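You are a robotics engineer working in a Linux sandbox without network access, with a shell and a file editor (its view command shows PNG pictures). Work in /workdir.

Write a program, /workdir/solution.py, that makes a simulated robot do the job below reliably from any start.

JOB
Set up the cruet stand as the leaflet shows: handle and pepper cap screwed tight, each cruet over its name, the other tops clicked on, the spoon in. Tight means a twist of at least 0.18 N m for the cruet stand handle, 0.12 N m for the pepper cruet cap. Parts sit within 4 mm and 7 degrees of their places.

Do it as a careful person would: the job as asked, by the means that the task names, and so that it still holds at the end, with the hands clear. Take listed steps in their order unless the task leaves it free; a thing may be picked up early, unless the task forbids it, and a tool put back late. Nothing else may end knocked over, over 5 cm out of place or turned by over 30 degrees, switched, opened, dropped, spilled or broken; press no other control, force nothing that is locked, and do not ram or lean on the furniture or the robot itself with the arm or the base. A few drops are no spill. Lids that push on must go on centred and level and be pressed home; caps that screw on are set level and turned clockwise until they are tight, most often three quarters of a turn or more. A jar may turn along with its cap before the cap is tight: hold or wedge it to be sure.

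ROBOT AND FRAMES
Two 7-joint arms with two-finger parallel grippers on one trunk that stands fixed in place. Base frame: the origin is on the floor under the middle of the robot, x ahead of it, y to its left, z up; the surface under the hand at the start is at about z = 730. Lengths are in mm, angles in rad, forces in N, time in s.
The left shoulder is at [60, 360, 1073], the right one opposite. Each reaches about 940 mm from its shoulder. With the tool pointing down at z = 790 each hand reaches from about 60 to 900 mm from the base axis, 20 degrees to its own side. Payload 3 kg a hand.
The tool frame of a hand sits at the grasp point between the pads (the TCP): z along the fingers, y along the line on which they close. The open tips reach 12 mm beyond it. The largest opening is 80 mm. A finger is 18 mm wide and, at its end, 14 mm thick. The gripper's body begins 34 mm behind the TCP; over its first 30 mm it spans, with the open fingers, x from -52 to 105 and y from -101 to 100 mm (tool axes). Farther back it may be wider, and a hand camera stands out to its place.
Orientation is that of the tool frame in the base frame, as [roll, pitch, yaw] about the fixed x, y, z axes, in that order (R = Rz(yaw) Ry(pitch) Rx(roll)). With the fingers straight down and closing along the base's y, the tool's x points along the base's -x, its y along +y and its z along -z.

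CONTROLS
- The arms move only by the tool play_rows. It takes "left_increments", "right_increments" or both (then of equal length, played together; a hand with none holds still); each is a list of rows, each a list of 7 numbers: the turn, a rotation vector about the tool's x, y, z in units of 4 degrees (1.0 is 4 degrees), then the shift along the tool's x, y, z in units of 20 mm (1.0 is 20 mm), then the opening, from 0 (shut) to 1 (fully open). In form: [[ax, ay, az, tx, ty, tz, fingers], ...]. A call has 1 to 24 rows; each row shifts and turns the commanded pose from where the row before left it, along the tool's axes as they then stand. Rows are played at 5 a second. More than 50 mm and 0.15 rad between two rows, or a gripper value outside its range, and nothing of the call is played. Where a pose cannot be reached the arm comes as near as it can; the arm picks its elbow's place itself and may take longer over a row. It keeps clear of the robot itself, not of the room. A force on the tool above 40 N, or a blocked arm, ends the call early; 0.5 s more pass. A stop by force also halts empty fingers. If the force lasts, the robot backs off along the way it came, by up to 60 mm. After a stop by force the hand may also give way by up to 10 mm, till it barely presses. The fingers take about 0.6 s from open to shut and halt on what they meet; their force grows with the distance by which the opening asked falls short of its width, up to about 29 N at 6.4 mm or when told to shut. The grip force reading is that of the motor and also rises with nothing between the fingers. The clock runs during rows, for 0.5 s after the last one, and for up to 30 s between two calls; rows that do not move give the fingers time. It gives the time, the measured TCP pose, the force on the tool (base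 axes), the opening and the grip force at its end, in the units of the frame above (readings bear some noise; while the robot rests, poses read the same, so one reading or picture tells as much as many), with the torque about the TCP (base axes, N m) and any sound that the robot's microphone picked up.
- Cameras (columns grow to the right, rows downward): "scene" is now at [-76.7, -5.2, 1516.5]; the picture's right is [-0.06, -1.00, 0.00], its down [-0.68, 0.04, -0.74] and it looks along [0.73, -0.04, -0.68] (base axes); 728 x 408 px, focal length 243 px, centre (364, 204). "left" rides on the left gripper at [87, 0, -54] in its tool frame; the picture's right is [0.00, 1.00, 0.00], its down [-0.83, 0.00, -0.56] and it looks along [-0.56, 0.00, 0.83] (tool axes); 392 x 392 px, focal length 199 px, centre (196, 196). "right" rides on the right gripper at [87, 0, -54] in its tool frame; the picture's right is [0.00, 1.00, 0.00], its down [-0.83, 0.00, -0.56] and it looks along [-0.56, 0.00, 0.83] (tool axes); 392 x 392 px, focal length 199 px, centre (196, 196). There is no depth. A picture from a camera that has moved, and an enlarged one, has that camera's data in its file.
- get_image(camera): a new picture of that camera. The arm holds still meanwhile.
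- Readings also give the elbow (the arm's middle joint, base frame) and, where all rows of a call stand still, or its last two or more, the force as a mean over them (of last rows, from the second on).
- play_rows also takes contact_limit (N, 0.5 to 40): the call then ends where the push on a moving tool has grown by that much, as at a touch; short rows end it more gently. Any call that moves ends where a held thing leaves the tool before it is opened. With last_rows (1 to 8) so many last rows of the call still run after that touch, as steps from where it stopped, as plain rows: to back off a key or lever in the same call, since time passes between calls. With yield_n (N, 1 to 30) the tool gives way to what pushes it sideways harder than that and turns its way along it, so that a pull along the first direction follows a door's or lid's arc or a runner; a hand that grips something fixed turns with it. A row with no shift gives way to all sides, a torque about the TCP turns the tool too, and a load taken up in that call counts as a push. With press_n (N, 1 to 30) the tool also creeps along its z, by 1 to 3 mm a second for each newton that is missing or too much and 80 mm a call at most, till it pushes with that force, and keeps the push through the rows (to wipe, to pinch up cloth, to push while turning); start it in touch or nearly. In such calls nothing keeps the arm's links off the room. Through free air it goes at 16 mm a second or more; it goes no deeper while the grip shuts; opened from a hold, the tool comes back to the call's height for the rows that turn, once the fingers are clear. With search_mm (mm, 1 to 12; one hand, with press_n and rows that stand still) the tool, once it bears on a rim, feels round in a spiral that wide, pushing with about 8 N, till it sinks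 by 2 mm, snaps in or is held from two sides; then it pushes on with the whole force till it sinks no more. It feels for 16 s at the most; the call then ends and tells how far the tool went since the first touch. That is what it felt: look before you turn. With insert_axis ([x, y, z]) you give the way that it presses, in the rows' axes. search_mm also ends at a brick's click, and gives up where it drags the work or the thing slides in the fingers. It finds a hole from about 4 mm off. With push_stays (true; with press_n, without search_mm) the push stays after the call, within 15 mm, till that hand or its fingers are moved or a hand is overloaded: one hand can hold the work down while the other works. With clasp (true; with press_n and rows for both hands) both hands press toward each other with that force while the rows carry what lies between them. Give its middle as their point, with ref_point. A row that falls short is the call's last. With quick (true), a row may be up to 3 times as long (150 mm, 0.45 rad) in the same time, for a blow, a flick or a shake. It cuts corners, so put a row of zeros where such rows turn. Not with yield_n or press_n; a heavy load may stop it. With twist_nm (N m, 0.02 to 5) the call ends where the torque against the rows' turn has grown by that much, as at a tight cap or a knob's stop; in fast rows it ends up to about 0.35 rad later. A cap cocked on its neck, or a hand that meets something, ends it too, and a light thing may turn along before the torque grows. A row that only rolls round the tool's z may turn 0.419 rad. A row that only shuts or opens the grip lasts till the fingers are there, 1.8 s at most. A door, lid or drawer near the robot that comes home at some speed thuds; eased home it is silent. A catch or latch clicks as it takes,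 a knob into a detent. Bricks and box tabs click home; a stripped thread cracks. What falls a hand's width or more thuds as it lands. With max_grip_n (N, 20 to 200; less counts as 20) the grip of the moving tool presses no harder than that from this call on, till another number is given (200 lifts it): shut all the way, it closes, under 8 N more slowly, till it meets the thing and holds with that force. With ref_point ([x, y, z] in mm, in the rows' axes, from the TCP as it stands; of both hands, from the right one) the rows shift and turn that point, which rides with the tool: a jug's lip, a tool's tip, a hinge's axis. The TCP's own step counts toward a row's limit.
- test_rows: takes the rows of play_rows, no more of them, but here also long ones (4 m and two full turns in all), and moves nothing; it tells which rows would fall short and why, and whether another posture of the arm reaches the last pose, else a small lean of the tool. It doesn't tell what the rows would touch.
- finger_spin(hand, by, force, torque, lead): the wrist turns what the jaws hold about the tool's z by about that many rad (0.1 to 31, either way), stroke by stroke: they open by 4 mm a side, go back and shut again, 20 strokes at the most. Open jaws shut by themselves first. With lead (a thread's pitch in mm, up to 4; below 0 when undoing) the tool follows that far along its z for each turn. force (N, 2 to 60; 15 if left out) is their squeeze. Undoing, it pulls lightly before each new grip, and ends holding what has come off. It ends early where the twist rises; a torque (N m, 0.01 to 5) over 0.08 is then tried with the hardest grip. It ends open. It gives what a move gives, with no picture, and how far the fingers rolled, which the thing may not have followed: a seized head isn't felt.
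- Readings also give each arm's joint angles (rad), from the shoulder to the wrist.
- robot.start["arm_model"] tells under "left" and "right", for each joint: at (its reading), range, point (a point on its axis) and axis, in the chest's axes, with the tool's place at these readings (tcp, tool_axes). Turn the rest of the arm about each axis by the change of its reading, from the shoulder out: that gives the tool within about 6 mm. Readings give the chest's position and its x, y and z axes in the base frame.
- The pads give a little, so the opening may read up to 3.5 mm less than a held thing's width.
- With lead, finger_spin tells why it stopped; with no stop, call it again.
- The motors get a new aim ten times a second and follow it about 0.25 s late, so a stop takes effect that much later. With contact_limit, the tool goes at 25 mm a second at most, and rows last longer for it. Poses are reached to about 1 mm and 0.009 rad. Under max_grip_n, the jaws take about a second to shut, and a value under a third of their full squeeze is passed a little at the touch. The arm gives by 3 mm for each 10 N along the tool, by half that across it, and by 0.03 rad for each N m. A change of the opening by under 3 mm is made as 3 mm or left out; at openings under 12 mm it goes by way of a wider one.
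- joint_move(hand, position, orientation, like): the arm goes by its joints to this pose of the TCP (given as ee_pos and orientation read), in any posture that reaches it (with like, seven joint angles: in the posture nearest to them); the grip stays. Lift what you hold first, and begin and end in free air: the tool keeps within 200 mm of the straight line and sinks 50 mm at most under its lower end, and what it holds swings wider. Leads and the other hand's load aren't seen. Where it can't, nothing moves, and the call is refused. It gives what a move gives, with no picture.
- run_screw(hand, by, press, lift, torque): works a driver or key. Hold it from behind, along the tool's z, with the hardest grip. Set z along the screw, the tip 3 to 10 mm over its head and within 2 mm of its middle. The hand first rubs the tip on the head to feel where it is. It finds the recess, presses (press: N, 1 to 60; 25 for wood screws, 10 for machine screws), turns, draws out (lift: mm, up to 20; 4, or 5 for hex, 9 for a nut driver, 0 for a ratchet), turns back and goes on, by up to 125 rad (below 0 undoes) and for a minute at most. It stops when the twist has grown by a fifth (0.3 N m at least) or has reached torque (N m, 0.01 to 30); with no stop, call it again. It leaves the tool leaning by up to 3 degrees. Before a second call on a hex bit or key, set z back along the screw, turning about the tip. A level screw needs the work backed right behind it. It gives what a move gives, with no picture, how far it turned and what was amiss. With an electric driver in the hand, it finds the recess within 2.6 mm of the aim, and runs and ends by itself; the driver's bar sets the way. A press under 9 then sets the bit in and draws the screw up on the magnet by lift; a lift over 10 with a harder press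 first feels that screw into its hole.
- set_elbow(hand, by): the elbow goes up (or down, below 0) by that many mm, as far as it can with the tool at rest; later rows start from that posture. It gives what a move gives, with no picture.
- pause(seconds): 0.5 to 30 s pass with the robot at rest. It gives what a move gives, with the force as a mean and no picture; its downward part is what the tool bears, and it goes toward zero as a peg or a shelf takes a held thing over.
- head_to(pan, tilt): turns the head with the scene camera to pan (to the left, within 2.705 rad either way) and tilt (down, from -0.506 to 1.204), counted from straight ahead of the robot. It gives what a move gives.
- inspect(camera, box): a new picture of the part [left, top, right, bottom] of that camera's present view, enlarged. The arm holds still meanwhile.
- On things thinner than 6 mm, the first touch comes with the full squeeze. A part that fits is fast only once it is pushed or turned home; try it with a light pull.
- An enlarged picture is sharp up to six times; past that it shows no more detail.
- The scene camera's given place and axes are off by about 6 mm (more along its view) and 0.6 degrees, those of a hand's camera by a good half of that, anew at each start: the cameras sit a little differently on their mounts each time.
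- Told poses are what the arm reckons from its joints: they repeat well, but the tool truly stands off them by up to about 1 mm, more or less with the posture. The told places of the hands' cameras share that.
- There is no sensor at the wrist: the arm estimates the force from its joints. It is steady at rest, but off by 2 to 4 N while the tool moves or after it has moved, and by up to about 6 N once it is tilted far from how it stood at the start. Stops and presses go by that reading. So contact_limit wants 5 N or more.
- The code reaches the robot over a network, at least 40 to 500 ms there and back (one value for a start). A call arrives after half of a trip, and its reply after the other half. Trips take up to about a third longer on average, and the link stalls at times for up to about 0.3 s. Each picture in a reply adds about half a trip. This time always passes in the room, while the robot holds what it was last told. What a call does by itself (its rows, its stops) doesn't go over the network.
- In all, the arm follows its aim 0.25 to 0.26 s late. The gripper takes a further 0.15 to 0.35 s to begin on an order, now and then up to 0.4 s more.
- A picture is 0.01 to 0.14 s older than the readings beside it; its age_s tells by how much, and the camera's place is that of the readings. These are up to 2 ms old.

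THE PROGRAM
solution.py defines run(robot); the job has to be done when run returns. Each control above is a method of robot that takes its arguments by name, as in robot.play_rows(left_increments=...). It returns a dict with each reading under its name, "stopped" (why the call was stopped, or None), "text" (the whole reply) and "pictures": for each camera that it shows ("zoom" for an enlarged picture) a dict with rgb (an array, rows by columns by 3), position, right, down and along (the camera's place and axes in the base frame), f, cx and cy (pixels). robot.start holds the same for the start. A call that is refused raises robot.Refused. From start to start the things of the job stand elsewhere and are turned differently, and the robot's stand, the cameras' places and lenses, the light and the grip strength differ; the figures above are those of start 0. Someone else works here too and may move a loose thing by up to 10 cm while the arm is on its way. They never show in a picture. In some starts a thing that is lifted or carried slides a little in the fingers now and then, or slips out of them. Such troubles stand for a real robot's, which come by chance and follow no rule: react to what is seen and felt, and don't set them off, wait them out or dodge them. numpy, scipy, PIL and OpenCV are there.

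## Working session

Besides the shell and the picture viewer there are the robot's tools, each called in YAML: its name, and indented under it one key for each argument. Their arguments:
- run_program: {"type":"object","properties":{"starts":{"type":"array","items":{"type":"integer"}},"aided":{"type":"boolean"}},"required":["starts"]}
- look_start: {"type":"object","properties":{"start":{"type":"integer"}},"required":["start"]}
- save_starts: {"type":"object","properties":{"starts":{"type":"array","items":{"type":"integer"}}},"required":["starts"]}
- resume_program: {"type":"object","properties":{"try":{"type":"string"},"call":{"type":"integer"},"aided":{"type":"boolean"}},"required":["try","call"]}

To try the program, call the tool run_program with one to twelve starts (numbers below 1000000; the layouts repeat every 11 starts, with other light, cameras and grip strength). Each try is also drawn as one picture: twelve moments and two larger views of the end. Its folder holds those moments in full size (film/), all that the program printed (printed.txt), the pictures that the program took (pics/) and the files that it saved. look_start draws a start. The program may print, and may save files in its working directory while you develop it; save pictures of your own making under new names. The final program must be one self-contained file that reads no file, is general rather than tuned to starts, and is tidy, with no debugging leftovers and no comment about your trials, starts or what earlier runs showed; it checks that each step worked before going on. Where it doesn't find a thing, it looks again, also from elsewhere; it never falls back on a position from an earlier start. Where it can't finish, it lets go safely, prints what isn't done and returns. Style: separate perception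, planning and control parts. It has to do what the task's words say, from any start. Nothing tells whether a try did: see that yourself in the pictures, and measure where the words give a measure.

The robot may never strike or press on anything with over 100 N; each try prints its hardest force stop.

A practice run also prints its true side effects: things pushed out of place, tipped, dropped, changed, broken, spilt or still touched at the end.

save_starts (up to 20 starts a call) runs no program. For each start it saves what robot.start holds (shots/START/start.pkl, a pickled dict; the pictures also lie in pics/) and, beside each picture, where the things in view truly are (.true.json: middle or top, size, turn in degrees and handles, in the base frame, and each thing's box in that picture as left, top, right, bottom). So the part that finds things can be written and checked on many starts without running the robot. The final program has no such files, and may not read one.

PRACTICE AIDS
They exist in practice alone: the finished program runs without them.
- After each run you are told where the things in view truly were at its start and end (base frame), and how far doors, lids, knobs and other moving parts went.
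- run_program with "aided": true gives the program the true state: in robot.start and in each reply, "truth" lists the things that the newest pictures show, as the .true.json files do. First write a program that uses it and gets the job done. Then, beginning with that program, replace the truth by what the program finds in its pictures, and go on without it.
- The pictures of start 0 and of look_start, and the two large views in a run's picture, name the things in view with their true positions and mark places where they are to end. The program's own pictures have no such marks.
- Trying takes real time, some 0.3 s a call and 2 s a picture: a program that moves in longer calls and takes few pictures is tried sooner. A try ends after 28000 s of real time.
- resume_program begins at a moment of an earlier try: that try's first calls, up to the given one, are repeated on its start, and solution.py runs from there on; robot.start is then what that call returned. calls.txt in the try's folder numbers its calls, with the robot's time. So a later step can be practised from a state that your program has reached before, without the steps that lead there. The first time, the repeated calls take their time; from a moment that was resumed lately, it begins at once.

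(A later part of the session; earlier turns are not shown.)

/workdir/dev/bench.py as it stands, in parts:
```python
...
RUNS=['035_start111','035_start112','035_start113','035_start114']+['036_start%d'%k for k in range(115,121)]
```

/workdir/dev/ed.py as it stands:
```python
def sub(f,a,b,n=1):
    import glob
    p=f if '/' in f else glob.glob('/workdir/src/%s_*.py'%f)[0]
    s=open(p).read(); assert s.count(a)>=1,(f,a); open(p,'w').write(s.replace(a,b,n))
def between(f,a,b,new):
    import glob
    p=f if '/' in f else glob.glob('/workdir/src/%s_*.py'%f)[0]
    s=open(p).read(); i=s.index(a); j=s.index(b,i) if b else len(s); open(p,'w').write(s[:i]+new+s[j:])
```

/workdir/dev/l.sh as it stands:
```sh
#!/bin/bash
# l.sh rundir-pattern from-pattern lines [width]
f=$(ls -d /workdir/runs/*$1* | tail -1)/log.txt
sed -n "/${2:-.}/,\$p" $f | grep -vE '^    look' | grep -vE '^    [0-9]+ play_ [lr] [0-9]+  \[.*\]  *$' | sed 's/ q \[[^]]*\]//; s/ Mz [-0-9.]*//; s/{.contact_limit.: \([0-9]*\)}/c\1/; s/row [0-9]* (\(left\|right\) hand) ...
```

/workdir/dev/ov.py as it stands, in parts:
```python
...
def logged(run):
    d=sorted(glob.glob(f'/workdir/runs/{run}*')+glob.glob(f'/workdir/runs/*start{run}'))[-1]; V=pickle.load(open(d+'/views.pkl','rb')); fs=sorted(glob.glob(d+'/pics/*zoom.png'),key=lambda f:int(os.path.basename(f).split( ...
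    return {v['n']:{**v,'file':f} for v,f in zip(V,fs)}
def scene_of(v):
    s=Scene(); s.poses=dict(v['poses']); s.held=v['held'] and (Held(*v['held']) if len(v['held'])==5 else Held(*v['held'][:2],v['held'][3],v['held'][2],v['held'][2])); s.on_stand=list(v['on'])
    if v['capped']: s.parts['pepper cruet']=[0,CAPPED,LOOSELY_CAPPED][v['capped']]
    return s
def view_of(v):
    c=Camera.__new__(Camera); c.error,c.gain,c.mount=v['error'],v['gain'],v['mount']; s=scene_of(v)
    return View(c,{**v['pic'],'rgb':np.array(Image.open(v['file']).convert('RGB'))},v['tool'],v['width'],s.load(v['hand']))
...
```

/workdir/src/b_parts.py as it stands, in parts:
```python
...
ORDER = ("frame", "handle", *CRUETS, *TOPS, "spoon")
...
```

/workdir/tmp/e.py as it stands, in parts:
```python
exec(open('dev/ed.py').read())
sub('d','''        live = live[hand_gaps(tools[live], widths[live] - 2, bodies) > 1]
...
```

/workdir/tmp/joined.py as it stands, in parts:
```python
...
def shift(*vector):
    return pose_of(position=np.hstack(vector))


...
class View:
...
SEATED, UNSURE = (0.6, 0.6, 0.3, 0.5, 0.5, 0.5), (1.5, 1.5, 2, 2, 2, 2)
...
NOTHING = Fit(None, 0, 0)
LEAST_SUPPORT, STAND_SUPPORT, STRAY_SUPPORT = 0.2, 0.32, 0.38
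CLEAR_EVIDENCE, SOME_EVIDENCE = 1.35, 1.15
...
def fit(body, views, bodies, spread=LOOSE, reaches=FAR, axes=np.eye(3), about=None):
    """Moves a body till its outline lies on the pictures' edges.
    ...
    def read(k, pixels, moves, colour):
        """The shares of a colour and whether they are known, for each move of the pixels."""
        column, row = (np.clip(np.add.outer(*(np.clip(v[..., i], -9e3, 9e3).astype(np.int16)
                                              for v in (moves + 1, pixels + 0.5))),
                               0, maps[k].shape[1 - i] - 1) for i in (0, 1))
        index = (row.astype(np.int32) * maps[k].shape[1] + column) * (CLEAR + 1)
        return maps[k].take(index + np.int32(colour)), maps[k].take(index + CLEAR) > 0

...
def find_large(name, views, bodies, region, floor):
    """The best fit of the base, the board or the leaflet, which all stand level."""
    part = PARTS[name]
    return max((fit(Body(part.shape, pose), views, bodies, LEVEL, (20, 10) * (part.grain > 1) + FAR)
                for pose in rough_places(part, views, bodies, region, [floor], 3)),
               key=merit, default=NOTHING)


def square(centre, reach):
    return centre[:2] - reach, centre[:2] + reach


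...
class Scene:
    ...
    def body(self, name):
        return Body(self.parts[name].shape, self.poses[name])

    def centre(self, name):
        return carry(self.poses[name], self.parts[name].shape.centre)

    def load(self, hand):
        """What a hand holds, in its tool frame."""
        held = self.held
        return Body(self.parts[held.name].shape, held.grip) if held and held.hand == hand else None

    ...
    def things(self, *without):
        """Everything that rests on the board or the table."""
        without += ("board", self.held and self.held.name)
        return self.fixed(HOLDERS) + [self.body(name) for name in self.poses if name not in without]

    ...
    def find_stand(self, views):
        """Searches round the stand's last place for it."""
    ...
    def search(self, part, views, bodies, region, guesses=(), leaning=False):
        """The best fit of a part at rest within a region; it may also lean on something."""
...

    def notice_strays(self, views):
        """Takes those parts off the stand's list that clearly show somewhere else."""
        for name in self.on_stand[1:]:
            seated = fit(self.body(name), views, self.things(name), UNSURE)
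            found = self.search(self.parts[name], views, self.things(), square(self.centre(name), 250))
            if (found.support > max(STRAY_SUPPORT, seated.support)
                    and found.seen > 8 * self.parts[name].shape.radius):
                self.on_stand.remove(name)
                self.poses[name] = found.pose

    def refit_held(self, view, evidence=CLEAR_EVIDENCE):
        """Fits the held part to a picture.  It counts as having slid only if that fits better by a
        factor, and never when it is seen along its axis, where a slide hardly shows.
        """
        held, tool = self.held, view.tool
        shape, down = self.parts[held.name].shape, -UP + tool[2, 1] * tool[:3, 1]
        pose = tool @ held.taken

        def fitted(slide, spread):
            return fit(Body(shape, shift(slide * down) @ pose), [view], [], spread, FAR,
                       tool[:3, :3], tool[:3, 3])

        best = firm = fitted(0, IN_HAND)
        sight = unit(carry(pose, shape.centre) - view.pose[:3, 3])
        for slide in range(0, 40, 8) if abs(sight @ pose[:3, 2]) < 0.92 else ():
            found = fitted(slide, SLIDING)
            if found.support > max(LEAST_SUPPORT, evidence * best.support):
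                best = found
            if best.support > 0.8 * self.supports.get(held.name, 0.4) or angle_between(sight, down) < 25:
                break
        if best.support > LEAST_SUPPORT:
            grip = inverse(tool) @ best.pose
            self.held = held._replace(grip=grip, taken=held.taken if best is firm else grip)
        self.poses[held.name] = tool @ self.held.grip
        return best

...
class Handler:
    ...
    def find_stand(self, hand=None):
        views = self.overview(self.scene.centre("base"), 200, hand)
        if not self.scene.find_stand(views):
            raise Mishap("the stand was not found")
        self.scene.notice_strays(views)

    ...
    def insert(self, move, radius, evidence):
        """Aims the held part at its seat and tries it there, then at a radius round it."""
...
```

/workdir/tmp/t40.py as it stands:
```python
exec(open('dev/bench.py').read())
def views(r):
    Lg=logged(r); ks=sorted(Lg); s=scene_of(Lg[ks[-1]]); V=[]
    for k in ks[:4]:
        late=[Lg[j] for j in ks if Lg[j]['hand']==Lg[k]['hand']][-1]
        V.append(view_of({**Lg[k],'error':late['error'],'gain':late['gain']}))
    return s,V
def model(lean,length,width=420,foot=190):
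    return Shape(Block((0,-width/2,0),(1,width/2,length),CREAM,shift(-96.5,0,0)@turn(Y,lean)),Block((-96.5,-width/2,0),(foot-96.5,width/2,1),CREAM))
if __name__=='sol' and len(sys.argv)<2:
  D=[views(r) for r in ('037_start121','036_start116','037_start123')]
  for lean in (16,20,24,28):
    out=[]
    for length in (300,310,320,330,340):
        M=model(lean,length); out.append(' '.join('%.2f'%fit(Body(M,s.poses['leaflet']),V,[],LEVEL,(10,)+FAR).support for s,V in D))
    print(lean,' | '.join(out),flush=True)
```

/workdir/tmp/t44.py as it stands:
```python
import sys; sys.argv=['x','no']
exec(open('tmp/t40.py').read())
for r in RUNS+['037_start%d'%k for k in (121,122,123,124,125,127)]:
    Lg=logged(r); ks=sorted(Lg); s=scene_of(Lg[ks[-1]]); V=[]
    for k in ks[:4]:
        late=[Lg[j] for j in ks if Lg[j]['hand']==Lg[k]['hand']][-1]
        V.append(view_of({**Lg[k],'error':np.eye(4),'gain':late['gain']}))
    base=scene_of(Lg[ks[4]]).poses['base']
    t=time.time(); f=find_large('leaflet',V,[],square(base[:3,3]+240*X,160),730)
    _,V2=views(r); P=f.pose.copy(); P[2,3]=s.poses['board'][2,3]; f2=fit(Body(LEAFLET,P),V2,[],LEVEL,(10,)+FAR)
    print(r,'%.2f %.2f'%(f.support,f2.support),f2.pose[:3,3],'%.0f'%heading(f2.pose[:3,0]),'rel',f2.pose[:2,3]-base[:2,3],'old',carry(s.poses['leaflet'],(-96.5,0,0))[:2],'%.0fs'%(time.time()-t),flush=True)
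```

```bash
cd /workdir && export OMP_NUM_THREADS=1 OPENBLAS_NUM_THREADS=1 && sed -i "s/base=scene_of(Lg\[ks\[4\]\]).poses\['base'\]/base=next(Lg[k]['poses']['base'] for k in ks if 'base' in Lg[k]['poses'])/; s/for r in RUNS+/for r in RUNS[5:]+/" tmp/t44.py && python tmp/t44.py; dev/l.sh 036_start116 . 30; cat tmp/t37.py
```

```text
036_start116 0.67 0.76 [995.07   2.02 730.16] 13 rel [247.51 -42.1 ] old [994.69   2.57] 2s
036_start117 0.61 0.75 [985.04 -14.77 730.32] -2 rel [243.18 -53.97] old [985.23 -14.44] 2s
036_start118 0.51 0.77 [984.79  67.34 730.24] 2 rel [235.11  21.83] old [1037.6    69.38] 2s
036_start119 0.60 0.72 [ 969.15 -128.01  730.15] -4 rel [221.29 -43.9 ] old [ 969.99 -127.59] 2s
036_start120 0.67 0.77 [980.95 -73.24 730.69] 2 rel [234.22 -62.75] old [981.25 -73.98] 2s
037_start121 0.43 0.76 [984.78   9.25 730.86] -14 rel [247.57  65.92] old [984.86   9.56] 2s
037_start122 0.73 0.73 [991.57  38.34 730.62] -4 rel [233.5   26.96] old [991.9   40.45] 2s
037_start123 0.55 0.69 [951.09 170.76 730.36] 2 rel [226.02  81.69] old [951.13 169.  ] 2s
037_start124 0.46 0.75 [980.21  -5.93 730.12] -9 rel [231.66 -46.5 ] old [980.38  -5.68] 2s
037_start125 0.46 0.79 [986.88  82.85 729.5 ] -1 rel [237.31  38.95] old [1039.23   82.18] 2s
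037_start127 0.63 0.77 [994.49   2.58 730.29] 12 rel [250.28 -37.43] old [1047.05   14.48] 2s
===== find the things () call 0 [0s]
!!!!! MISHAP the base was not found
recover [18s]
===== find the things () call 16 [18s]
calibrate left [31s]
calibrate right [54s]
survey [77s]
   track base True 16 views s0.58/0.00 seen 6469/0 err [0.3 0.4 0.1] t0/0 y-0/-90@0
   find frame True s0.76 err [-0.   1.1  0.7] t0/0 y70/160@0
   find mustard lid True s0.59 err [0.1 0.9 0.2] t0/0 y-0/-78@0
   find oil stopper True s0.37 err [ 6.6 -0.5  0.9] t82/82 y152/84@0
   find vinegar stopper True s0.70 err [0.6 0.3 0.8] t91/91 y-158/29@0
   find oil cruet True s0.56 err [0.7 0.1 0.2] t0/0 y-0/-117@0
   find vinegar cruet True s0.49 err [ 0.4 -0.1  0.2] t0/0 y0/23@0
   find handle True s0.71 err [-0.5  0.2  0.9] t92/92 y93/92@0
   find spoon True s0.51 err [0.5 0.7 0.5] t104/103 y36/143@0
   find mustard cruet True s0.73 err [0.6 0.3 0.2] t0/0 y0/25@0
   find pepper cap True s0.61 err [-0.   0.6  0.2] t0/0 y170/51@0
   find pepper cruet True s0.23 err [ -1.5 -20.5   1.2] t90/91 y-4/-3@0
===== make room () call 171 [307s]
===== mount the frame () call 171 [344s]
study frame [344s]
   find frame True s0.76 err [0.2 0.8 0.7] t0/0 y70/160@0
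reach_for frame right [ 864.2 -223.6  767.5] az-20 l20 r180 -> [746.3  40.4 812.5] az-0 l20 r180 [369s]
   refit frame True s0.74 err [0.3 0.7 0.7] t0/0 y70/160@0
   refit frame True s0.72 err [0.4 0.6 0.7] t0/0 y70/160@0
    189 play_ r 10 c8 [ 862.1 -222.8  774.2] az-21 l20 r180 F [ 2.   1.7 -0.4] w 31.1  
    190 play_ r 2 c8 [ 863.9 -224.4  768.1] az-20 l20 r180 F [-1.2  0.8 -0.4] w 31.1  
   refit_held frame s0.67 seen 909 err [1.2 0.8 0.8] t0/0 y70/160@0 in tool [-8.8 -0.2 23.6] lean 20.3
insert frame right [ 864.2 -223.5  797.4] az-20 l20 r180 -> [745.4  40.3 812.3] az-0 l20 r180 [387s]
exec(open('dev/bench.py').read())
r='037_start127'; Lg=logged(r); L=open(f'runs/{r}/log.txt').read().split('===== check the stand')[1]
ks=[int(x) for x in re.findall(r'look (\d+)',L)[:2]]; s=scene_of(Lg[ks[0]]); V=[view_of(Lg[k]) for k in ks]; ims=[]
s.find_stand(V)
for name in s.on_stand[1:]:
    seated = fit(s.body(name), V, s.things(name), UNSURE)
    found = s.search(s.parts[name], V, s.things(), square(s.centre(name), 250))
    print(name,'%.2f %.0f | %.2f %.0f'%(seated.support,seated.seen,found.support,found.seen), found.pose is not None and found.pose[:3,3])
    if name=='mustard cruet': ims+=[overlay(g,v,[Body(s.parts[name].shape,found.pose)],size=700) for v in V]
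sheet(ims,2)
```

```bash
cd /workdir && export OMP_NUM_THREADS=1 OPENBLAS_NUM_THREADS=1 && cat > tmp/t45.py <<'E'
exec(open('dev/bench.py').read())
print(ORDER)
for r in RUNS+['037_start%d'%k for k in (121,122,123,124,125,127)]:
    Lg=logged(r); L=open(f'runs/{r}/log.txt').read().split('===== check the stand')
    if len(L)<2: continue
    ks=[int(x) for x in re.findall(r'look (\d+)',L[1])[:2]]; s=scene_of(Lg[ks[0]]); V=[view_of(Lg[k]) for k in ks]
    s.poses['leaflet']=s.poses['leaflet']@shift(-96.5,0,0)
    s.find_stand(V); out=[]
    for name in ORDER:
        seated = fit(s.body(name), V, s.things(name), UNSURE)
        # the same fit with the part gone is imitated by the seat shifted aside
        out.append('%.2f/%3.0f'%(seated.support,seated.seen))
    print(r,' '.join(out),flush=True)
E
python tmp/t45.py
```

```text
('frame', 'handle', 'oil cruet', 'vinegar cruet', 'pepper cruet', 'mustard cruet', 'oil stopper', 'vinegar stopper', 'mustard lid', 'spoon')
036_start115 0.33/1374 0.44/517 0.33/257 0.41/440 0.32/548 0.36/ 59 0.73/200 0.55/223 0.72/352 0.74/146
036_start117 0.36/1398 0.45/512 0.38/283 0.41/410 0.34/538 0.40/ 58 0.72/202 0.63/223 0.74/350 0.77/140
036_start118 0.32/1346 0.46/502 0.38/279 0.43/446 0.34/540 0.43/ 59 0.75/216 0.61/225 0.73/347 0.79/150
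036_start119 0.32/1397 0.44/511 0.37/298 0.35/449 0.36/505 0.37/ 57 0.74/211 0.61/226 0.71/350 0.79/147
036_start120 0.36/1412 0.42/521 0.40/300 0.45/403 0.35/492 0.29/ 67 0.70/214 0.55/223 0.73/349 0.77/151
037_start121 0.34/1356 0.45/498 0.32/269 0.43/457 0.31/526 0.33/ 66 0.72/210 0.53/223 0.69/354 0.76/148
037_start122 0.35/1405 0.45/513 0.38/252 0.44/415 0.35/577 0.35/ 64 0.72/192 0.54/225 0.71/347 0.74/147
037_start123 0.38/1393 0.47/508 0.41/302 0.49/396 0.36/481 0.35/ 60 0.73/220 0.58/225 0.77/352 0.77/148
037_start124 0.36/1381 0.42/495 0.41/297 0.48/392 0.32/508 0.41/ 54 0.71/228 0.57/223 0.77/349 0.72/149
037_start125 0.35/1421 0.45/506 0.37/279 0.46/434 0.31/532 0.32/ 47 0.74/212 0.55/225 0.71/350 0.73/150
037_start127 0.35/1410 0.43/548 0.38/287 0.46/448 0.34/497 0.40/ 75 0.73/216 0.57/227 0.73/346 0.78/149
```

```bash
cd /workdir && export OMP_NUM_THREADS=1 OPENBLAS_NUM_THREADS=1 && cat > tmp/t45.py <<'E'
exec(open('dev/bench.py').read())
exec(open('tmp/t40.py').read().split('def model')[0].split('\n',1)[1])
rs=(RUNS+['037_start%d'%k for k in (121,122,123,124,125,127)])[int(sys.argv[1])::2]
for r in rs:
    Lg=logged(r); L=open(f'runs/{r}/log.txt').read().split('===== check the stand')
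    if len(L)<2: continue
    ks=[int(x) for x in re.findall(r'look (\d+)',L[1])[:2]]; s=scene_of(Lg[ks[0]]); V=[view_of(Lg[k]) for k in ks]
    s.poses['leaflet']=find_large('leaflet',views(r)[1],[],square(s.poses['base'][:3,3]+240*X,160),730).pose
    s.find_stand(V); out=[]
    for name in ORDER:
        found = s.search(s.parts[name], V, s.things(), square(s.centre(name), 250))
        out.append('%.2f/%3.0f'%(found.support,found.seen/s.parts[name].shape.radius))
    print(r,' '.join(out),flush=True)
E
(python tmp/t45.py 0 & python tmp/t45.py 1; wait)
```

```text
036_start118 0.02/ 27 0.30/  7 0.09/ 13 0.22/  6 0.39/  3 0.30/  4 0.13/ 10 0.22/  9 0.13/ 13 0.16/  7
036_start115 0.13/ 20 0.23/  6 0.07/ 11 0.20/ 14 0.25/  6 0.28/  5 0.15/  9 0.22/ 13 0.07/  8 0.32/  4
036_start120 0.10/ 15 0.30/  4 0.00/  0 0.24/  7 0.28/  5 0.27/  4 0.26/  3 0.23/  7 0.11/  6 0.26/  6
036_start117 0.07/ 22 0.19/  6 0.10/  8 0.27/  4 0.11/ 15 0.51/  3 0.16/  3 0.22/  7 0.00/  0 0.18/  6
037_start122 0.08/ 18 0.29/  2 0.00/  0 0.25/  4 0.12/  4 0.33/  3 0.00/  0 0.26/  5 0.10/  6 0.23/  6
036_start119 0.07/ 19 0.27/  4 0.05/  8 0.19/  7 0.37/  5 0.40/  4 0.19/  3 0.20/  9 0.12/  8 0.37/  5
037_start124 0.12/ 16 0.24/  7 0.00/  0 0.37/  5 0.24/  9 0.29/  5 0.18/  5 0.33/  9 0.07/  4 0.26/  6
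037_start121 0.09/ 16 0.22/  5 0.04/  9 0.27/  7 0.29/  4 0.32/  4 0.14/  1 0.26/ 13 0.11/ 10 0.20/  7
037_start127 0.04/ 25 0.38/  5 0.13/ 11 0.24/  5 0.36/  5 0.53/  4 0.10/  9 0.20/ 11 0.07/  6 0.25/ 12
037_start123 0.10/ 26 0.22/  6 0.04/  8 0.24/ 11 0.24/  9 0.22/  7 0.11/ 12 0.29/ 13 0.15/  8 0.28/ 12
037_start125 0.14/ 13 0.24/  6 0.02/  9 0.31/  4 0.20/  6 0.34/  5 0.17/  9 0.29/ 11 0.20/  6 0.27/  4
```

```bash
cd /workdir && python - <<'E'
exec(open('dev/ed.py').read())
between('c','    def notice_strays(self, views):','    def refit_held(','''    def notice_strays(self, views):
        """Takes those parts off the stand's list that clearly show somewhere else, the last one first."""
        for name in self.on_stand[:0:-1]:
            seated = fit(self.body(name), views, self.things(name), UNSURE)
            if seated.support > PLAIN_SUPPORT or name in (self.parts[top].host for top in self.on_stand):
                continue
            found = self.search(self.parts[name], views, self.things(), square(self.centre(name), 250))
            if (found.support > max(STRAY_SUPPORT, seated.support)
                    and found.seen > 8 * self.parts[name].shape.radius):
                self.on_stand.remove(name)
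                self.poses[name] = found.pose

''')
sub('c','LEAST_SUPPORT, STAND_SUPPORT, STRAY_SUPPORT = 0.2, 0.32, 0.38','LEAST_SUPPORT, STAND_SUPPORT, STRAY_SUPPORT, PLAIN_SUPPORT = 0.2, 0.32, 0.4, 0.5')
E
dev/l.sh 037_start121 "===== mount the vinegar cruet" 45 220 "xxxx"
```

```text
===== mount the vinegar cruet () call 613 [1180s]
study vinegar cruet [1180s]
    615 joint l 0  [ 533.5  129.4 1099.8] az-0 l32 r180 F [ 1.1  0.9 -1.4] w 31.5  
   find vinegar cruet True s0.46 err [1.1 2.2 0.9] t0/0 y138/-77@0
reach_for vinegar cruet right [621.2 205.2 827.1] az33 l50 r180 -> [710.7 -74.4 841.4] az28 l50 r180 [1204s]
    626 joint l 0  [ 499.8  449.9 1150.3] az0 l20 r180 F [ 1.8 -0.8 -0.2] w 31.5  
   refit vinegar cruet True s0.44 err [0.4 1.5 0.9] t0/0 y138/-77@0
   refit vinegar cruet True s0.44 err [-0.2  0.8  0.9] t0/0 y138/-77@0
    638 play_ r 9 c8 [615.4 200.9 831.3] az34 l50 r180 F [ 0.1  1.3 -0.4] w 31.4  
    639 play_ r 2 c8 [619.2 203.  827.5] az33 l50 r180 F [-1.6  0.9  0.7] w 31.4  
   refit_held vinegar cruet s0.59 seen 92 err [-0.2  0.3  1.4] t1/1 y138/-77@0 in tool [-61.1  -0.4  58. ] lean 49.5
insert vinegar cruet right [621.2 205.2 827.1] az33 l50 r180 -> [710.7 -74.4 841.4] az28 l50 r180 [1228s]
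    646 REFUSED joint_move was refused: it found no way there; nothing moved [ 570.   -94.8 1100. ] [ 2.1 -0.1 -1.5  2.1  2.2 -0.3  1. ]
    646 joint r 0  [ 593.8   29.9 1155.8] az35 l55 r180 F [-1.6 -0.8  0.8] w 19.7  
    648 joint r 0  [ 616.5   10.4 1201.9] az34 l60 r0 F [ 0.1  1.3 -0.7] w 19.7  
    650 joint r 0  [ 632.1  -22.3 1229. ] az31 l64 r0 F [-0.5 -0.2 -0.4] w 19.7  
    652 joint r 0  [ 640.4  -60.8 1229.5] az28 l65 r0 F [-0.4 -0.2 -0.1] w 19.7  
    654 REFUSED joint_move was refused: it found no way there; nothing moved [ 634.2  -91.4 1201.9] [ 1.6 -0.1 -1.   2.1  1.3 -0.2  0.1]
    654 REFUSED joint_move was refused: it found no way there; nothing moved [ 611.2 -104.6 1154.2] [ 1.9 -0.1 -1.2  2.1  1.7 -0.3  0.5]
    654 REFUSED joint_move was refused: it found no way there; nothing moved [ 570.   -94.8 1100. ] [ 2.1 -0.1 -1.5  2.1  2.2 -0.3  1. ]
    654 REFUSED joint_move was refused: it found no way there; nothing moved [ 570.   -94.8 1100. ] []
!!!!! MISHAP the right arm found no way by its joints
recover [1249s]
    655 play_ r 18 c10 [ 639.7  -60.6 1320.2] az28 l65 r0 F [-0.4  1.8 -0.3] w 19.7  
find_stand [1253s]
    657 joint r 0  [ 570.  -123.8 1099.7] az-0 l32 r180 F [-1.   0.1  0.6] w 19.7  
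   find_stand True err [-0.1  0.8  0.9] t0/0 y-2/-92@0
   notice_strays ['base', 'frame', 'handle', 'oil cruet']
   refit_held vinegar cruet s0.58 seen 94 err [0.6 0.5 0.9] t17/18 y104/-109@0 in tool [-60.9  -0.2  58.3] lean 49.4
put_down vinegar cruet right [ 652.9   33.2 1009.6] az0 l32 r180 -> [ 625.6 -269.   830.1] az-90 l49 r180 [1323s]
   refit_held vinegar cruet s0.52 seen 94 err [0.4 0.6 1.6] t0/0 y15/161@0 in tool [-61.5  -0.4  57.5] lean 49.7
    673 play_ r 6 c8 [ 625.8 -269.5  841.9] az-91 l50 r180 F [-0.4  1.  -0.9] w 19.7  
    674 play_ r 21 c6 [ 625.5 -269.5  827.7] az-91 l50 r180 F [-0.7 -1.   0.2] w 19.7 touch 
let_go [1333s]
===== mount the vinegar cruet () call 676 [1335s]
study vinegar cruet [1335s]
    678 joint r 0  [ 535.8 -194.1 1100. ] az1 l32 r180 F [0.2 0.1 0.1] w 30.7  
   find vinegar cruet True s0.44 err [-0.4  0.1  0.9] t0/0 y15/161@0
reach_for vinegar cruet left [ 622.5 -272.1  827.1] az-30 l50 r180 -> [709.  -74.1 841.1] az13 l50 r180 [1358s]
    689 joint r 0  [ 499.5 -450.  1150.4] az0 l20 r180 F [ 0.   0.8 -0.4] w 30.7  
    692 joint l 0  [ 570.2  -29.  1099.7] az-30 l50 r180 F [ 2.5 -0.3  0.8] w 31.5  
   refit vinegar cruet True s0.42 err [0.9 1.2 0.9] t0/0 y15/161@0
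   refit vinegar cruet True s0.42 err [1.3 0.9 0.9] t0/0 y15/161@0
    702 play_ l 10 c8 [ 619.  -269.1  832.3] az-30 l50 r180 F [2.4 0.5 1.2] w 31.5  
    703 play_ l 2 c8 [ 624.  -270.5  826.8] az-31 l50 r180 F [0.1 0.5 2.1] w 31.5  
```

```bash
cd /workdir && sed -n '/===== tighten the handle/,/===== set the cap on/p' runs/037_start123/log.txt | grep -v '^    look' | cut -c1-230 | head -90; cat runs/037_start123/printed.txt
```

```text
===== tighten the handle () call 286 [598s]
    287 play_ r 3  [681.8  64.5 967.6] az34 l60 r0 F [-0.1 -0.3 -2.8] Mz 0.1 w 62.2 q [ 1.7 -2.4  0.4  1.6]  
    288 play_ r 10  [ 570.5   29.4 1100.6] az34 l60 r0 F [ 0.3  2.1 -2. ] Mz -0.12 w 62.2 q [ 2.1 -2.1  0.4  1.6]  
    289 joint r 0  [ 569.6   29.8 1099.5] az124 l0 r0 F [ 0.2 -0.3 -1.7] Mz -0.08 w 62.2 q [ 1.6 -0.1  1.2 -1.5]  
    291 test_rows {'right hand would fall short': 'row 2 (row 2: the arm is stretched; short by 4.0 mm and 0.0 rad; another posture of the arm reaches the last pose)'}
    292 test_rows {'right hand would fall short': 'row 2, 3 (row 2: the arm is stretched; short by 10.0 mm and 0.0 rad; another posture of the arm reaches the last pose)'}
!!!!! MISHAP the right arm found no way
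recover [604s]
    294 play_ r 3  [ 569.7   29.8 1099.7] az124 l0 r0 F [ 0.3 -0.4 -1.5] Mz -0.08 w 62.2 q [ 1.6 -0.1  1.2 -1.5]  
    295 play_ r 22 {'contact_limit': 10} [ 569.9   29.4 1209.5] az124 l0 r0 F [ 0.7  0.  -0.1] Mz 0.07 w 62.2 q [ 1.3 -0.1  1.5 -1.5]  
find_stand [607s]
    296 play_ r 3  [ 570.    29.4 1209.6] az124 l0 r0 F [0.6 0.  0. ] Mz 0.06 w 62.2 q [ 1.3 -0.1  1.5 -1.5]  
    297 joint r 0  [ 500.4 -450.8 1150.5] az0 l20 r180 F [ 0.6 -0.3 -1.1] Mz -0.06 w 62.2 q [ 2.5 -0.2  0.9 -3.2]  
    299 play_ l 3  [ 499.9  450.  1149.7] az0 l20 r180 F [ 0.2 -0.1  2. ] Mz 0.05 w 80.0 q [ 2.5 -0.2  0.9 -3.2]  
    300 joint l 0  [ 569.7  171.4 1099.5] az0 l32 r180 F [ 0.8 -0.3  3.6] Mz 0.1 w 80.0 q [ 2.4 -0.5  0.5 -2.4]  
    303 play_ l 7  [ 633.9  172.1 1007.7] az0 l32 r180 F [-1.5 -0.3  1. ] Mz -0.04 w 80.0 q [ 2.3 -0.6  0.3 -2.3]  
    307 play_ l 9  [ 633.1   14.2 1007.3] az0 l32 r180 F [ 1.4 -0.2  0.9] Mz 0.05 w 80.0 q [ 2.  -0.7  0.5 -2. ]  
   find_stand True err [-0.3 -1.3  0.4] t0/0 y-0/-90@0
   notice_strays ['base', 'frame', 'handle']
===== tighten the handle () call 309 [639s]
    310 play_ l 7  [ 569.6   14.8 1100.2] az0 l32 r180 F [ 0.9 -0.5  0.6] Mz -0.15 w 80.0 q [ 2.1 -0.6  0.6 -2.1]  
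    311 joint l 0  [ 499.6  449.5 1150.1] az-0 l20 r180 F [-0.4 -1.   0. ] Mz -0.04 w 80.0 q [ 2.5 -0.2  0.9 -3.2]  
    313 play_ r 3  [ 500.2 -449.9 1150.3] az0 l20 r180 F [ 0.7 -0.3 -1.5] Mz -0.01 w 62.2 q [ 2.5 -0.2  0.9 -3.2]  
    314 play_ r 3  [ 500.2 -449.9 1150.3] az0 l20 r180 F [ 0.7 -0.3 -1.5] Mz -0.01 w 62.2 q [ 2.5 -0.2  0.9 -3.2]  
    315 joint r 0  [ 570.    29.7 1099.4] az125 l0 r0 F [ 1.5 -0.7 -1.5] Mz 0.13 w 62.2 q [ 1.6 -0.1  1.2 -1.5]  
    318 play_ r 11  [724.2  87.8 958.7] az124 l0 r0 F [ 1.  -0.1  0. ] Mz 0.08 w 62.2 q [ 0.5 -0.2  1.5 -1.5]  
   track base True 1 views s0.48/0.49 seen 1629/1633 err [-0.5 -1.1  0.1] t0/0 y-1/-90@0
    321 play_ r 1  [724.4  88.8 958.8] az124 l0 r0 F [ 0.5 -0.6 -0.1] Mz 0.04 w 62.2 q [ 0.5 -0.1  1.5 -1.6]  
    322 play_ r 5 {'contact_limit': 8} [724.7  90.4 918.9] az124 l0 r0 F [0.3 0.3 0.3] Mz 0.04 w 62.2 q [ 0.6 -0.1  1.4 -1.6]  
    323 play_ r 3  [724.8  90.7 919.6] az124 l0 r0 F [ 0.3  0.5 -0.6] Mz -0.11 w 7.5 q [ 0.6 -0.1  1.4 -1.6]  
    325 play_ r 4 {'press_n': 10} [724.9  90.8 919.6] az124 l0 r0 F [-1.9 -1.4  9.9] Mz -0.12 w 7.5 q [ 0.6 -0.1  1.4 -1.6]  
    326 play_ r 24 {'press_n': 10, 'twist_nm': 0.3} [724.9  91.5 918.1] az-50 l0 r0 F [-1.   1.2 10.4] Mz 0.05 w 7.5 q [0.6 0.2 1.4 1.4]  
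    327 play_ r 3  [724.7  91.3 917.7] az-50 l0 r0 F [0.7 0.6 0.4] Mz 0.03 w 61.8 q [0.6 0.2 1.4 1.4]  
    328 play_ r 1  [724.7  90.3 918.9] az-50 l0 r0 F [ 1.2  0.7 -0.1] Mz 0.07 w 61.8 q [0.6 0.2 1.4 1.4]  
    329 play_ r 9  [725.4  90.5 919.5] az131 l0 r0 F [1.9 0.5 0. ] Mz 0.09 w 61.8 q [ 0.6 -0.1  1.4 -1.7]  
    330 play_ r 1 {'contact_limit': 8} [723.9  89.9 918.4] az129 l0 r0 F [ 1.3  0.7 -0.6] Mz 0.06 w 61.8 q [ 0.7 -0.1  1.3 -1.6]  
    331 play_ r 3  [723.9  90.1 919.2] az130 l0 r0 F [2.7 1.8 0. ] Mz -0.01 w 7.5 q [ 0.7 -0.1  1.3 -1.6]  
    333 play_ r 4 {'press_n': 10} [724.1  90.2 919.1] az129 l0 r0 F [-0.9 -0.8 11.3] Mz -0.01 w 7.5 q [ 0.7 -0.1  1.3 -1.6]  
    334 play_ r 24 {'press_n': 10, 'twist_nm': 0.3} [724.1  90.3 917.9] az-11 l0 r0 F [-0.6 -0.4  0.1] Mz 0.13 w 7.5 q [0.7 0.1 1.3 0.7] row 20 (right hand): the torque grew by the amount asked 
    335 play_ r 3  [724.1  90.2 917.8] az-11 l0 r0 F [-0.2 -0.7 -0.6] Mz 0.1 w 62.5 q [0.7 0.1 1.3 0.7]  
    336 play_ r 1  [724.1  90.5 925.7] az-11 l0 r0 F [ 0.  -0.2 -0.8] Mz 0.13 w 62.5 q [0.7 0.1 1.3 0.7]  
    337 play_ r 9  [724.5  90.4 925.4] az169 l0 r0 F [ 0.1 -0.1  1. ] Mz -0.07 w 62.5 q [ 0.7 -0.2  1.3 -2.3]  
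    338 play_ r 1 {'contact_limit': 8} [724.5  90.3 919.7] az169 l0 r0 F [0.7 0.4 0.6] Mz 0.18 w 62.5 q [ 0.6 -0.2  1.4 -2.3]  
    339 play_ r 3  [724.4  90.4 919.6] az169 l0 r0 F [0.1 1.2 0.4] Mz 0.14 w 7.5 q [ 0.6 -0.2  1.4 -2.3]  
    341 play_ r 4 {'press_n': 15} [724.7  90.6 919.2] az168 l0 r0 F [-7.  -4.3 15.2] Mz 0.24 w 7.5 q [ 0.6 -0.2  1.4 -2.3]  
    343 play_ r 2 {'press_n': 15} [724.8  90.5 919.1] az166 l0 r0 F [-3.6 -2.7 15.3] Mz -0.03 w 7.5 q [ 0.6 -0.2  1.4 -2.2]  
    345 play_ r 2 {'press_n': 15} [724.8  90.4 919. ] az164 l0 r0 F [-0.7  1.1 14. ] Mz -0.01 w 7.5 q [ 0.6 -0.2  1.4 -2.2]  
    347 play_ r 2 {'press_n': 15} [724.8  90.4 918.9] az162 l0 r0 F [-1.   1.2 14.5] Mz 0.15 w 7.5 q [ 0.7 -0.2  1.3 -2.2]  
    349 play_ r 2 {'press_n': 15} [724.8  90.4 918.8] az160 l1 r0 F [-2.2 -0.3 14.7] Mz 0.14 w 7.5 q [ 0.7 -0.2  1.3 -2.1]  
    351 play_ r 2 {'press_n': 15} [724.9  90.4 918.8] az158 l0 r0 F [-3.4 -2.3 16. ] Mz 0.19 w 7.5 q [ 0.6 -0.2  1.4 -2.1]  
    353 play_ r 2 {'press_n': 15} [724.9  90.4 918.6] az156 l1 r0 F [-0.3  0.8 14.2] Mz 0.02 w 7.5 q [ 0.7 -0.2  1.3 -2.1]  
    355 play_ r 2 {'press_n': 15} [724.9  90.4 918.6] az154 l0 r0 F [-2.7 -1.6 14.6] Mz 0.08 w 7.5 q [ 0.7 -0.2  1.3 -2. ]  
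    357 play_ r 8 {'press_n': 1} [724.7  90.3 918.6] az154 l0 r0 F [3.9 2.8 1. ] Mz 0.03 w 7.5 q [ 0.6 -0.2  1.4 -2. ]  
    358 play_ r 3  [724.4  90.  918. ] az154 l0 r0 F [1.1 0.4 1.5] Mz 0.11 w 61.8 q [ 0.6 -0.2  1.4 -2. ]  
    360 play_ r 1  [724.4  90.  918. ] az154 l0 r0 F [1.1 0.5 1.5] Mz 0.12 w 61.8 q [ 0.6 -0.2  1.4 -2. ]  
    361 play_ r 1 {'contact_limit': 8} [724.7  89.7 918.7] az154 l0 r0 F [ 1.6  0.6 -0.4] Mz 0.22 w 61.8 q [ 0.6 -0.2  1.4 -2. ]  
    362 play_ r 3  [724.3  90.1 919.1] az154 l0 r0 F [ 1.3  0.3 -0.1] Mz 0.04 w 7.5 q [ 0.6 -0.2  1.4 -2. ]  
    364 play_ r 4 {'press_n': 10} [724.3  90.2 919.1] az154 l0 r0 F [-2.  -2.3  9.7] Mz 0.06 w 7.5 q [ 0.6 -0.2  1.4 -2. ]  
    365 play_ r 24 {'press_n': 10, 'twist_nm': 0.3} [724.5  90.9 917.7] az-26 l0 r0 F [-1.1  0.9  7.2] Mz 0.05 w 7.5 q [0.7 0.1 1.3 1. ]  
    366 play_ r 3  [724.6  90.8 917.8] az-26 l0 r0 F [ 2.   0.7 -0.7] Mz 0.06 w 61.5 q [0.7 0.1 1.3 1. ]  
    367 play_ r 1  [724.7  89.6 918.3] az-26 l0 r0 F [ 1.8  1.6 -0.7] Mz 0.12 w 61.5 q [0.6 0.1 1.4 1. ]  
    368 play_ r 9  [724.4  89.4 918.2] az154 l0 r0 F [ 0.3 -0.7 -1.6] Mz -0.02 w 61.5 q [ 0.6 -0.2  1.4 -2. ]  
    369 play_ r 1 {'contact_limit': 8} [724.8  90.8 918.2] az154 l0 r0 F [ 1.4 -0.2 -1.3] Mz 0.1 w 61.5 q [ 0.6 -0.2  1.4 -2. ]  
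    370 play_ r 3  [724.8  90.7 919.4] az154 l0 r0 F [ 1.5 -0.3 -1. ] Mz 0.15 w 7.5 q [ 0.6 -0.2  1.4 -2. ]  
    372 play_ r 4 {'press_n': 10} [724.9  90.7 919.4] az154 l0 r0 F [-1.9 -3.1 10.9] Mz 0.18 w 7.5 q [ 0.6 -0.2  1.4 -2. ]  
    373 play_ r 24 {'press_n': 10, 'twist_nm': 0.3} [724.4  91.1 918. ] az-26 l1 r0 F [-1.7  0.7  9.3] Mz -0.09 w 7.5 q [0.7 0.1 1.3 1. ]  
    374 play_ r 3  [724.3  91.  917.8] az-26 l1 r0 F [0.1 0.4 0.1] Mz -0.06 w 61.5 q [0.7 0.1 1.3 1. ]  
    375 play_ r 1  [724.2  90.8 920.2] az-26 l1 r0 F [-0.6  0.2 -0.1] Mz -0.04 w 61.5 q [0.7 0.1 1.3 1. ]  
    376 play_ r 9  [723.9  90.3 919.7] az154 l0 r0 F [0.4 0.  0.3] Mz 0.09 w 61.5 q [ 0.6 -0.2  1.4 -2. ]  
    377 play_ r 1 {'contact_limit': 8} [725.3  90.2 919.7] az154 l0 r0 F [0.9 0.  0.3] Mz 0.04 w 61.5 q [ 0.6 -0.2  1.4 -2. ]  
    378 play_ r 3  [725.7  90.5 918.8] az154 l0 r0 F [ 1.  -0.5 -0.4] Mz 0.04 w 7.5 q [ 0.6 -0.2  1.4 -2. ]  
    380 play_ r 4 {'press_n': 10} [725.7  90.6 918.8] az154 l0 r0 F [-4.7 -4.5 10.6] Mz 0.06 w 7.5 q [ 0.6 -0.2  1.4 -2. ]  
    381 play_ r 24 {'press_n': 10, 'twist_nm': 0.3} [725.4  92.3 917.2] az-26 l0 r0 F [-2.2  1.8 10.2] Mz 0.17 w 7.5 q [0.6 0.1 1.3 1. ]  
    382 play_ r 3  [725.4  92.3 917.2] az-26 l0 r0 F [ 0.2 -0.3  0.3] Mz 0.14 w 62.2 q [0.6 0.1 1.3 1. ]  
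    383 play_ r 1  [725.2  90.1 917. ] az-26 l0 r0 F [ 0.5  0.2 -0.8] Mz 0.11 w 62.2 q [0.6 0.1 1.4 1. ]  
    384 play_ r 9  [725.3  90.1 917.5] az154 l0 r0 F [ 1.3  0.3 -0.5] Mz 0.12 w 62.2 q [ 0.6 -0.2  1.4 -2. ]  
    385 play_ r 1 {'contact_limit': 8} [724.6  90.1 919.2] az153 l0 r0 F [ 1.5  0.3 -1.3] Mz 0.08 w 62.2 q [ 0.7 -0.2  1.3 -2. ]  
    386 play_ r 3  [724.8  90.5 919.3] az153 l0 r0 F [ 3.5  2.  -1.1] Mz 0.07 w 7.5 q [ 0.6 -0.2  1.4 -2. ]  
    388 play_ r 4 {'press_n': 10} [724.9  90.6 919.2] az153 l0 r0 F [-4.5 -3.4 10.9] Mz 0.09 w 7.5 q [ 0.6 -0.2  1.4 -2. ]  
    389 play_ r 24 {'press_n': 10, 'twist_nm': 0.3} [725.7  89.7 918.3] az-27 l0 r0 F [ 1.4 -0.7 12.1] Mz 0.13 w 7.5 q [0.7 0.1 1.3 1. ]  
    390 play_ r 3  [725.6  89.6 918.2] az-27 l0 r0 F [0.6 1.1 0.2] Mz 0.09 w 62.0 q [0.7 0.1 1.3 1. ]  
    391 play_ r 1  [725.2  89.4 918.9] az-27 l0 r0 F [ 0.3  0.4 -1.4] Mz 0.05 w 62.0 q [0.6 0.1 1.4 1. ]  
    392 play_ r 9  [724.9  89.7 919. ] az153 l0 r0 F [-0.1  0.2 -0.7] Mz 0.05 w 62.0 q [ 0.6 -0.3  1.4 -2. ]  
    393 play_ r 1 {'contact_limit': 8} [723.5  90.4 918.7] az153 l0 r0 F [ 0.1 -1.  -0.6] Mz 0.03 w 62.0 q [ 0.7 -0.3  1.3 -2. ]  
    394 play_ r 3  [724.4  90.3 919.2] az153 l0 r0 F [3.2 1.2 0.5] Mz 0.16 w 7.2 q [ 0.7 -0.3  1.3 -2. ]  
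    396 play_ r 4 {'press_n': 10} [724.4  90.3 919.2] az153 l1 r0 F [-1.8 -1.7 10.7] Mz 0.19 w 7.2 q [ 0.7 -0.3  1.3 -2. ]  
    397 play_ r 6 {'press_n': 10, 'twist_nm': 0.3} [724.7  90.6 919. ] az109 l1 r0 F [ 1.  -0.9 10.4] Mz 0.05 w 7.2 q [ 0.7 -0.2  1.3 -1.3]  
    398 play_ r 3  [724.7  90.6 918.9] az109 l1 r0 F [1.3 0.2 0.9] Mz 0.01 w 61.5 q [ 0.7 -0.2  1.3 -1.3]  
    399 play_ r 1  [724.   90.4 919.7] az109 l0 r0 F [1.5 0.1 1.3] Mz 0.05 w 61.5 q [ 0.7 -0.2  1.3 -1.3]  
    400 play_ r 1  [724.1  90.2 919.6] az109 l0 r0 F [1.6 0.  1.2] Mz 0.05 w 61.5 q [ 0.7 -0.2  1.3 -1.3]  
frame short 17.6
frame short 2.6
handle short 12.0
handle short 2.2
While trying to tighten the handle: the right arm found no way.
handle -0.020000000000000004 779.6083765493134
handle 0.15000000000000002 -0.002573374396888539
handle 0.37999999999999995 -20.00257337439689
While trying to set the cap on: the pepper cruet is no longer where it was.
pepper cap short 3.2
cap 0.2
oil cruet short 35.1
oil cruet short 0.2
vinegar cruet short -0.8
pepper cruet short -0.5
mustard cruet short 37.3
mustard cruet short 39.3
mustard cruet short 39.3
mustard cruet short 38.0
mustard cruet short 36.3
mustard cruet short 37.0
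mustard cruet short 38.9
mustard cruet short 38.1
mustard cruet short 39.0
mustard cruet short 39.0
mustard cruet short 37.1
mustard cruet short 1.7
oil stopper short 2.7
vinegar stopper short 0.7
mustard lid short -0.8
spoon short 0.0
```

```bash
cd /workdir && ls runs | tr '\n' ' '; python - <<'E'
import pickle,glob,numpy as np,sys
sys.path.insert(0,'dev')
np.set_printoptions(suppress=True,precision=0)
for d in sorted(glob.glob('runs/*/views.pkl')):
    try: V=pickle.load(open(d,'rb'))
    except Exception as e: print(d,'x'); continue
    last={}; ev=[]; b0=None
    for v in V:
        for n,t in v['truth'].items():
            c=np.array(t['centre'])
            if n=='cruet stand base' and b0 is None: b0=c
            if n in last and np.linalg.norm(c[:2]-last[n][:2])>15 and abs(c[2]-last[n][2])<3 and c[2]<790 and (n=='cruet stand base' or np.linalg.norm(c[:2]-last[n][:2])<110): ev.append((n,v['n'],last[n],c))
            last[n]=c
    print(d[5:-10],b0,ev)
E
```

```text
002_start1 003_start0 004_start0 004_start1 004_start10 004_start2 004_start3 004_start4 004_start5 004_start6 004_start7 004_start8 004_start9 005_start0 006_start0 007_start0 008_start0 009_start0 010_start0 011_start0 012_start0 013_start0 014_start0 015_start0 016_start0 017_start0 018_start0 019_start0 020_start0 021_start0 022_start22 023_start23 023_start24 023_start25 023_start26 023_start27 023_start28 023_start29 023_start30 023_start31 023_start32 024_start0 025_start0 026_start0 027_start0 028_start0 029_start0 030_start0 031_start0 032_start0 033_start0 034_start3 035_start111 035_start112 035_start113 035_start114 036_start115 036_start116 036_start117 036_start118 036_start119 036_start120 037_start121 037_start122 037_start123 037_start124 037_start125 037_start127 024_start0 [741.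 -47. 782.] []
025_start0 [741. -47. 782.] []
026_start0 [741. -47. 782.] [('fresh curd', 253, array([760., 105., 366.]), array([760., 185., 366.]))]
027_start0 [741. -47. 782.] []
028_start0 [741. -47. 782.] []
029_start0 [740. -48. 782.] []
030_start0 [741. -47. 782.] []
031_start0 [741. -47. 782.] []
032_start0 [741. -47. 782.] []
033_start0 [741. -47. 782.] []
035_start111 [758.  14. 782.] []
035_start112 [725.  91. 782.] []
035_start113 [745.  40. 782.] [('pepper cruet', 436, array([851., 394., 777.]), array([841., 366., 777.]))]
035_start114 [745.  40. 782.] [('fresh curd', 874, array([760., 205., 366.]), array([760., 285., 366.])), ('fresh curd', 916, array([760., 285., 366.]), array([760., 205., 366.])), ('fresh curd', 923, array([760., 205., 366.]), array([760., 285., 366.]))]
036_start115 [736. 112. 782.] [('cruet stand base', 183, array([736., 112., 782.]), array([679.,  81., 782.])), ('cruet stand base', 195, array([679.,  81., 782.]), array([693.,  70., 782.]))]
036_start116 [745.  40. 782.] []
036_start117 [745.  40. 782.] []
036_start118 [745.  40. 782.] [('pepper cruet', 228, array([884.,  44., 777.]), array([852.,   0., 777.])), ('fresh curd', 304, array([760., 205., 366.]), array([760., 285., 366.]))]
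036_start119 [746. -86. 782.] []
036_start120 [745. -10. 782.] [('fresh curd', 1168, array([760., 155., 366.]), array([760., 235., 366.]))]
037_start121 [741. -47. 782.] [('mustard cruet', 827, array([635., 136., 774.]), array([665., 213., 774.])), ('fresh curd', 977, array([760., 105., 366.]), array([760., 185., 366.]))]
037_start122 [758.  14. 782.] []
037_start123 [725.  91. 782.] [('pepper cruet', 480, array([784., 421., 777.]), array([727., 401., 777.])), ('fresh curd', 1079, array([760., 255., 366.]), array([760., 335., 366.])), ('fresh curd', 1086, array([760., 335., 366.]), array([760., 255., 366.]))]
037_start124 [745.  40. 782.] [('fresh curd', 901, array([760., 205., 366.]), array([760., 285., 366.]))]
037_start125 [745.  40. 782.] [('fresh curd', 829, array([760., 205., 366.]), array([760., 285., 366.])), ('fresh curd', 871, array([760., 285., 366.]), array([760., 205., 366.])), ('fresh curd', 878, array([760., 205., 366.]), array([760., 285., 366.]))]
037_start127 [745.  40. 782.] [('fresh curd', 945, array([760., 205., 366.]), array([760., 285., 366.]))]
```

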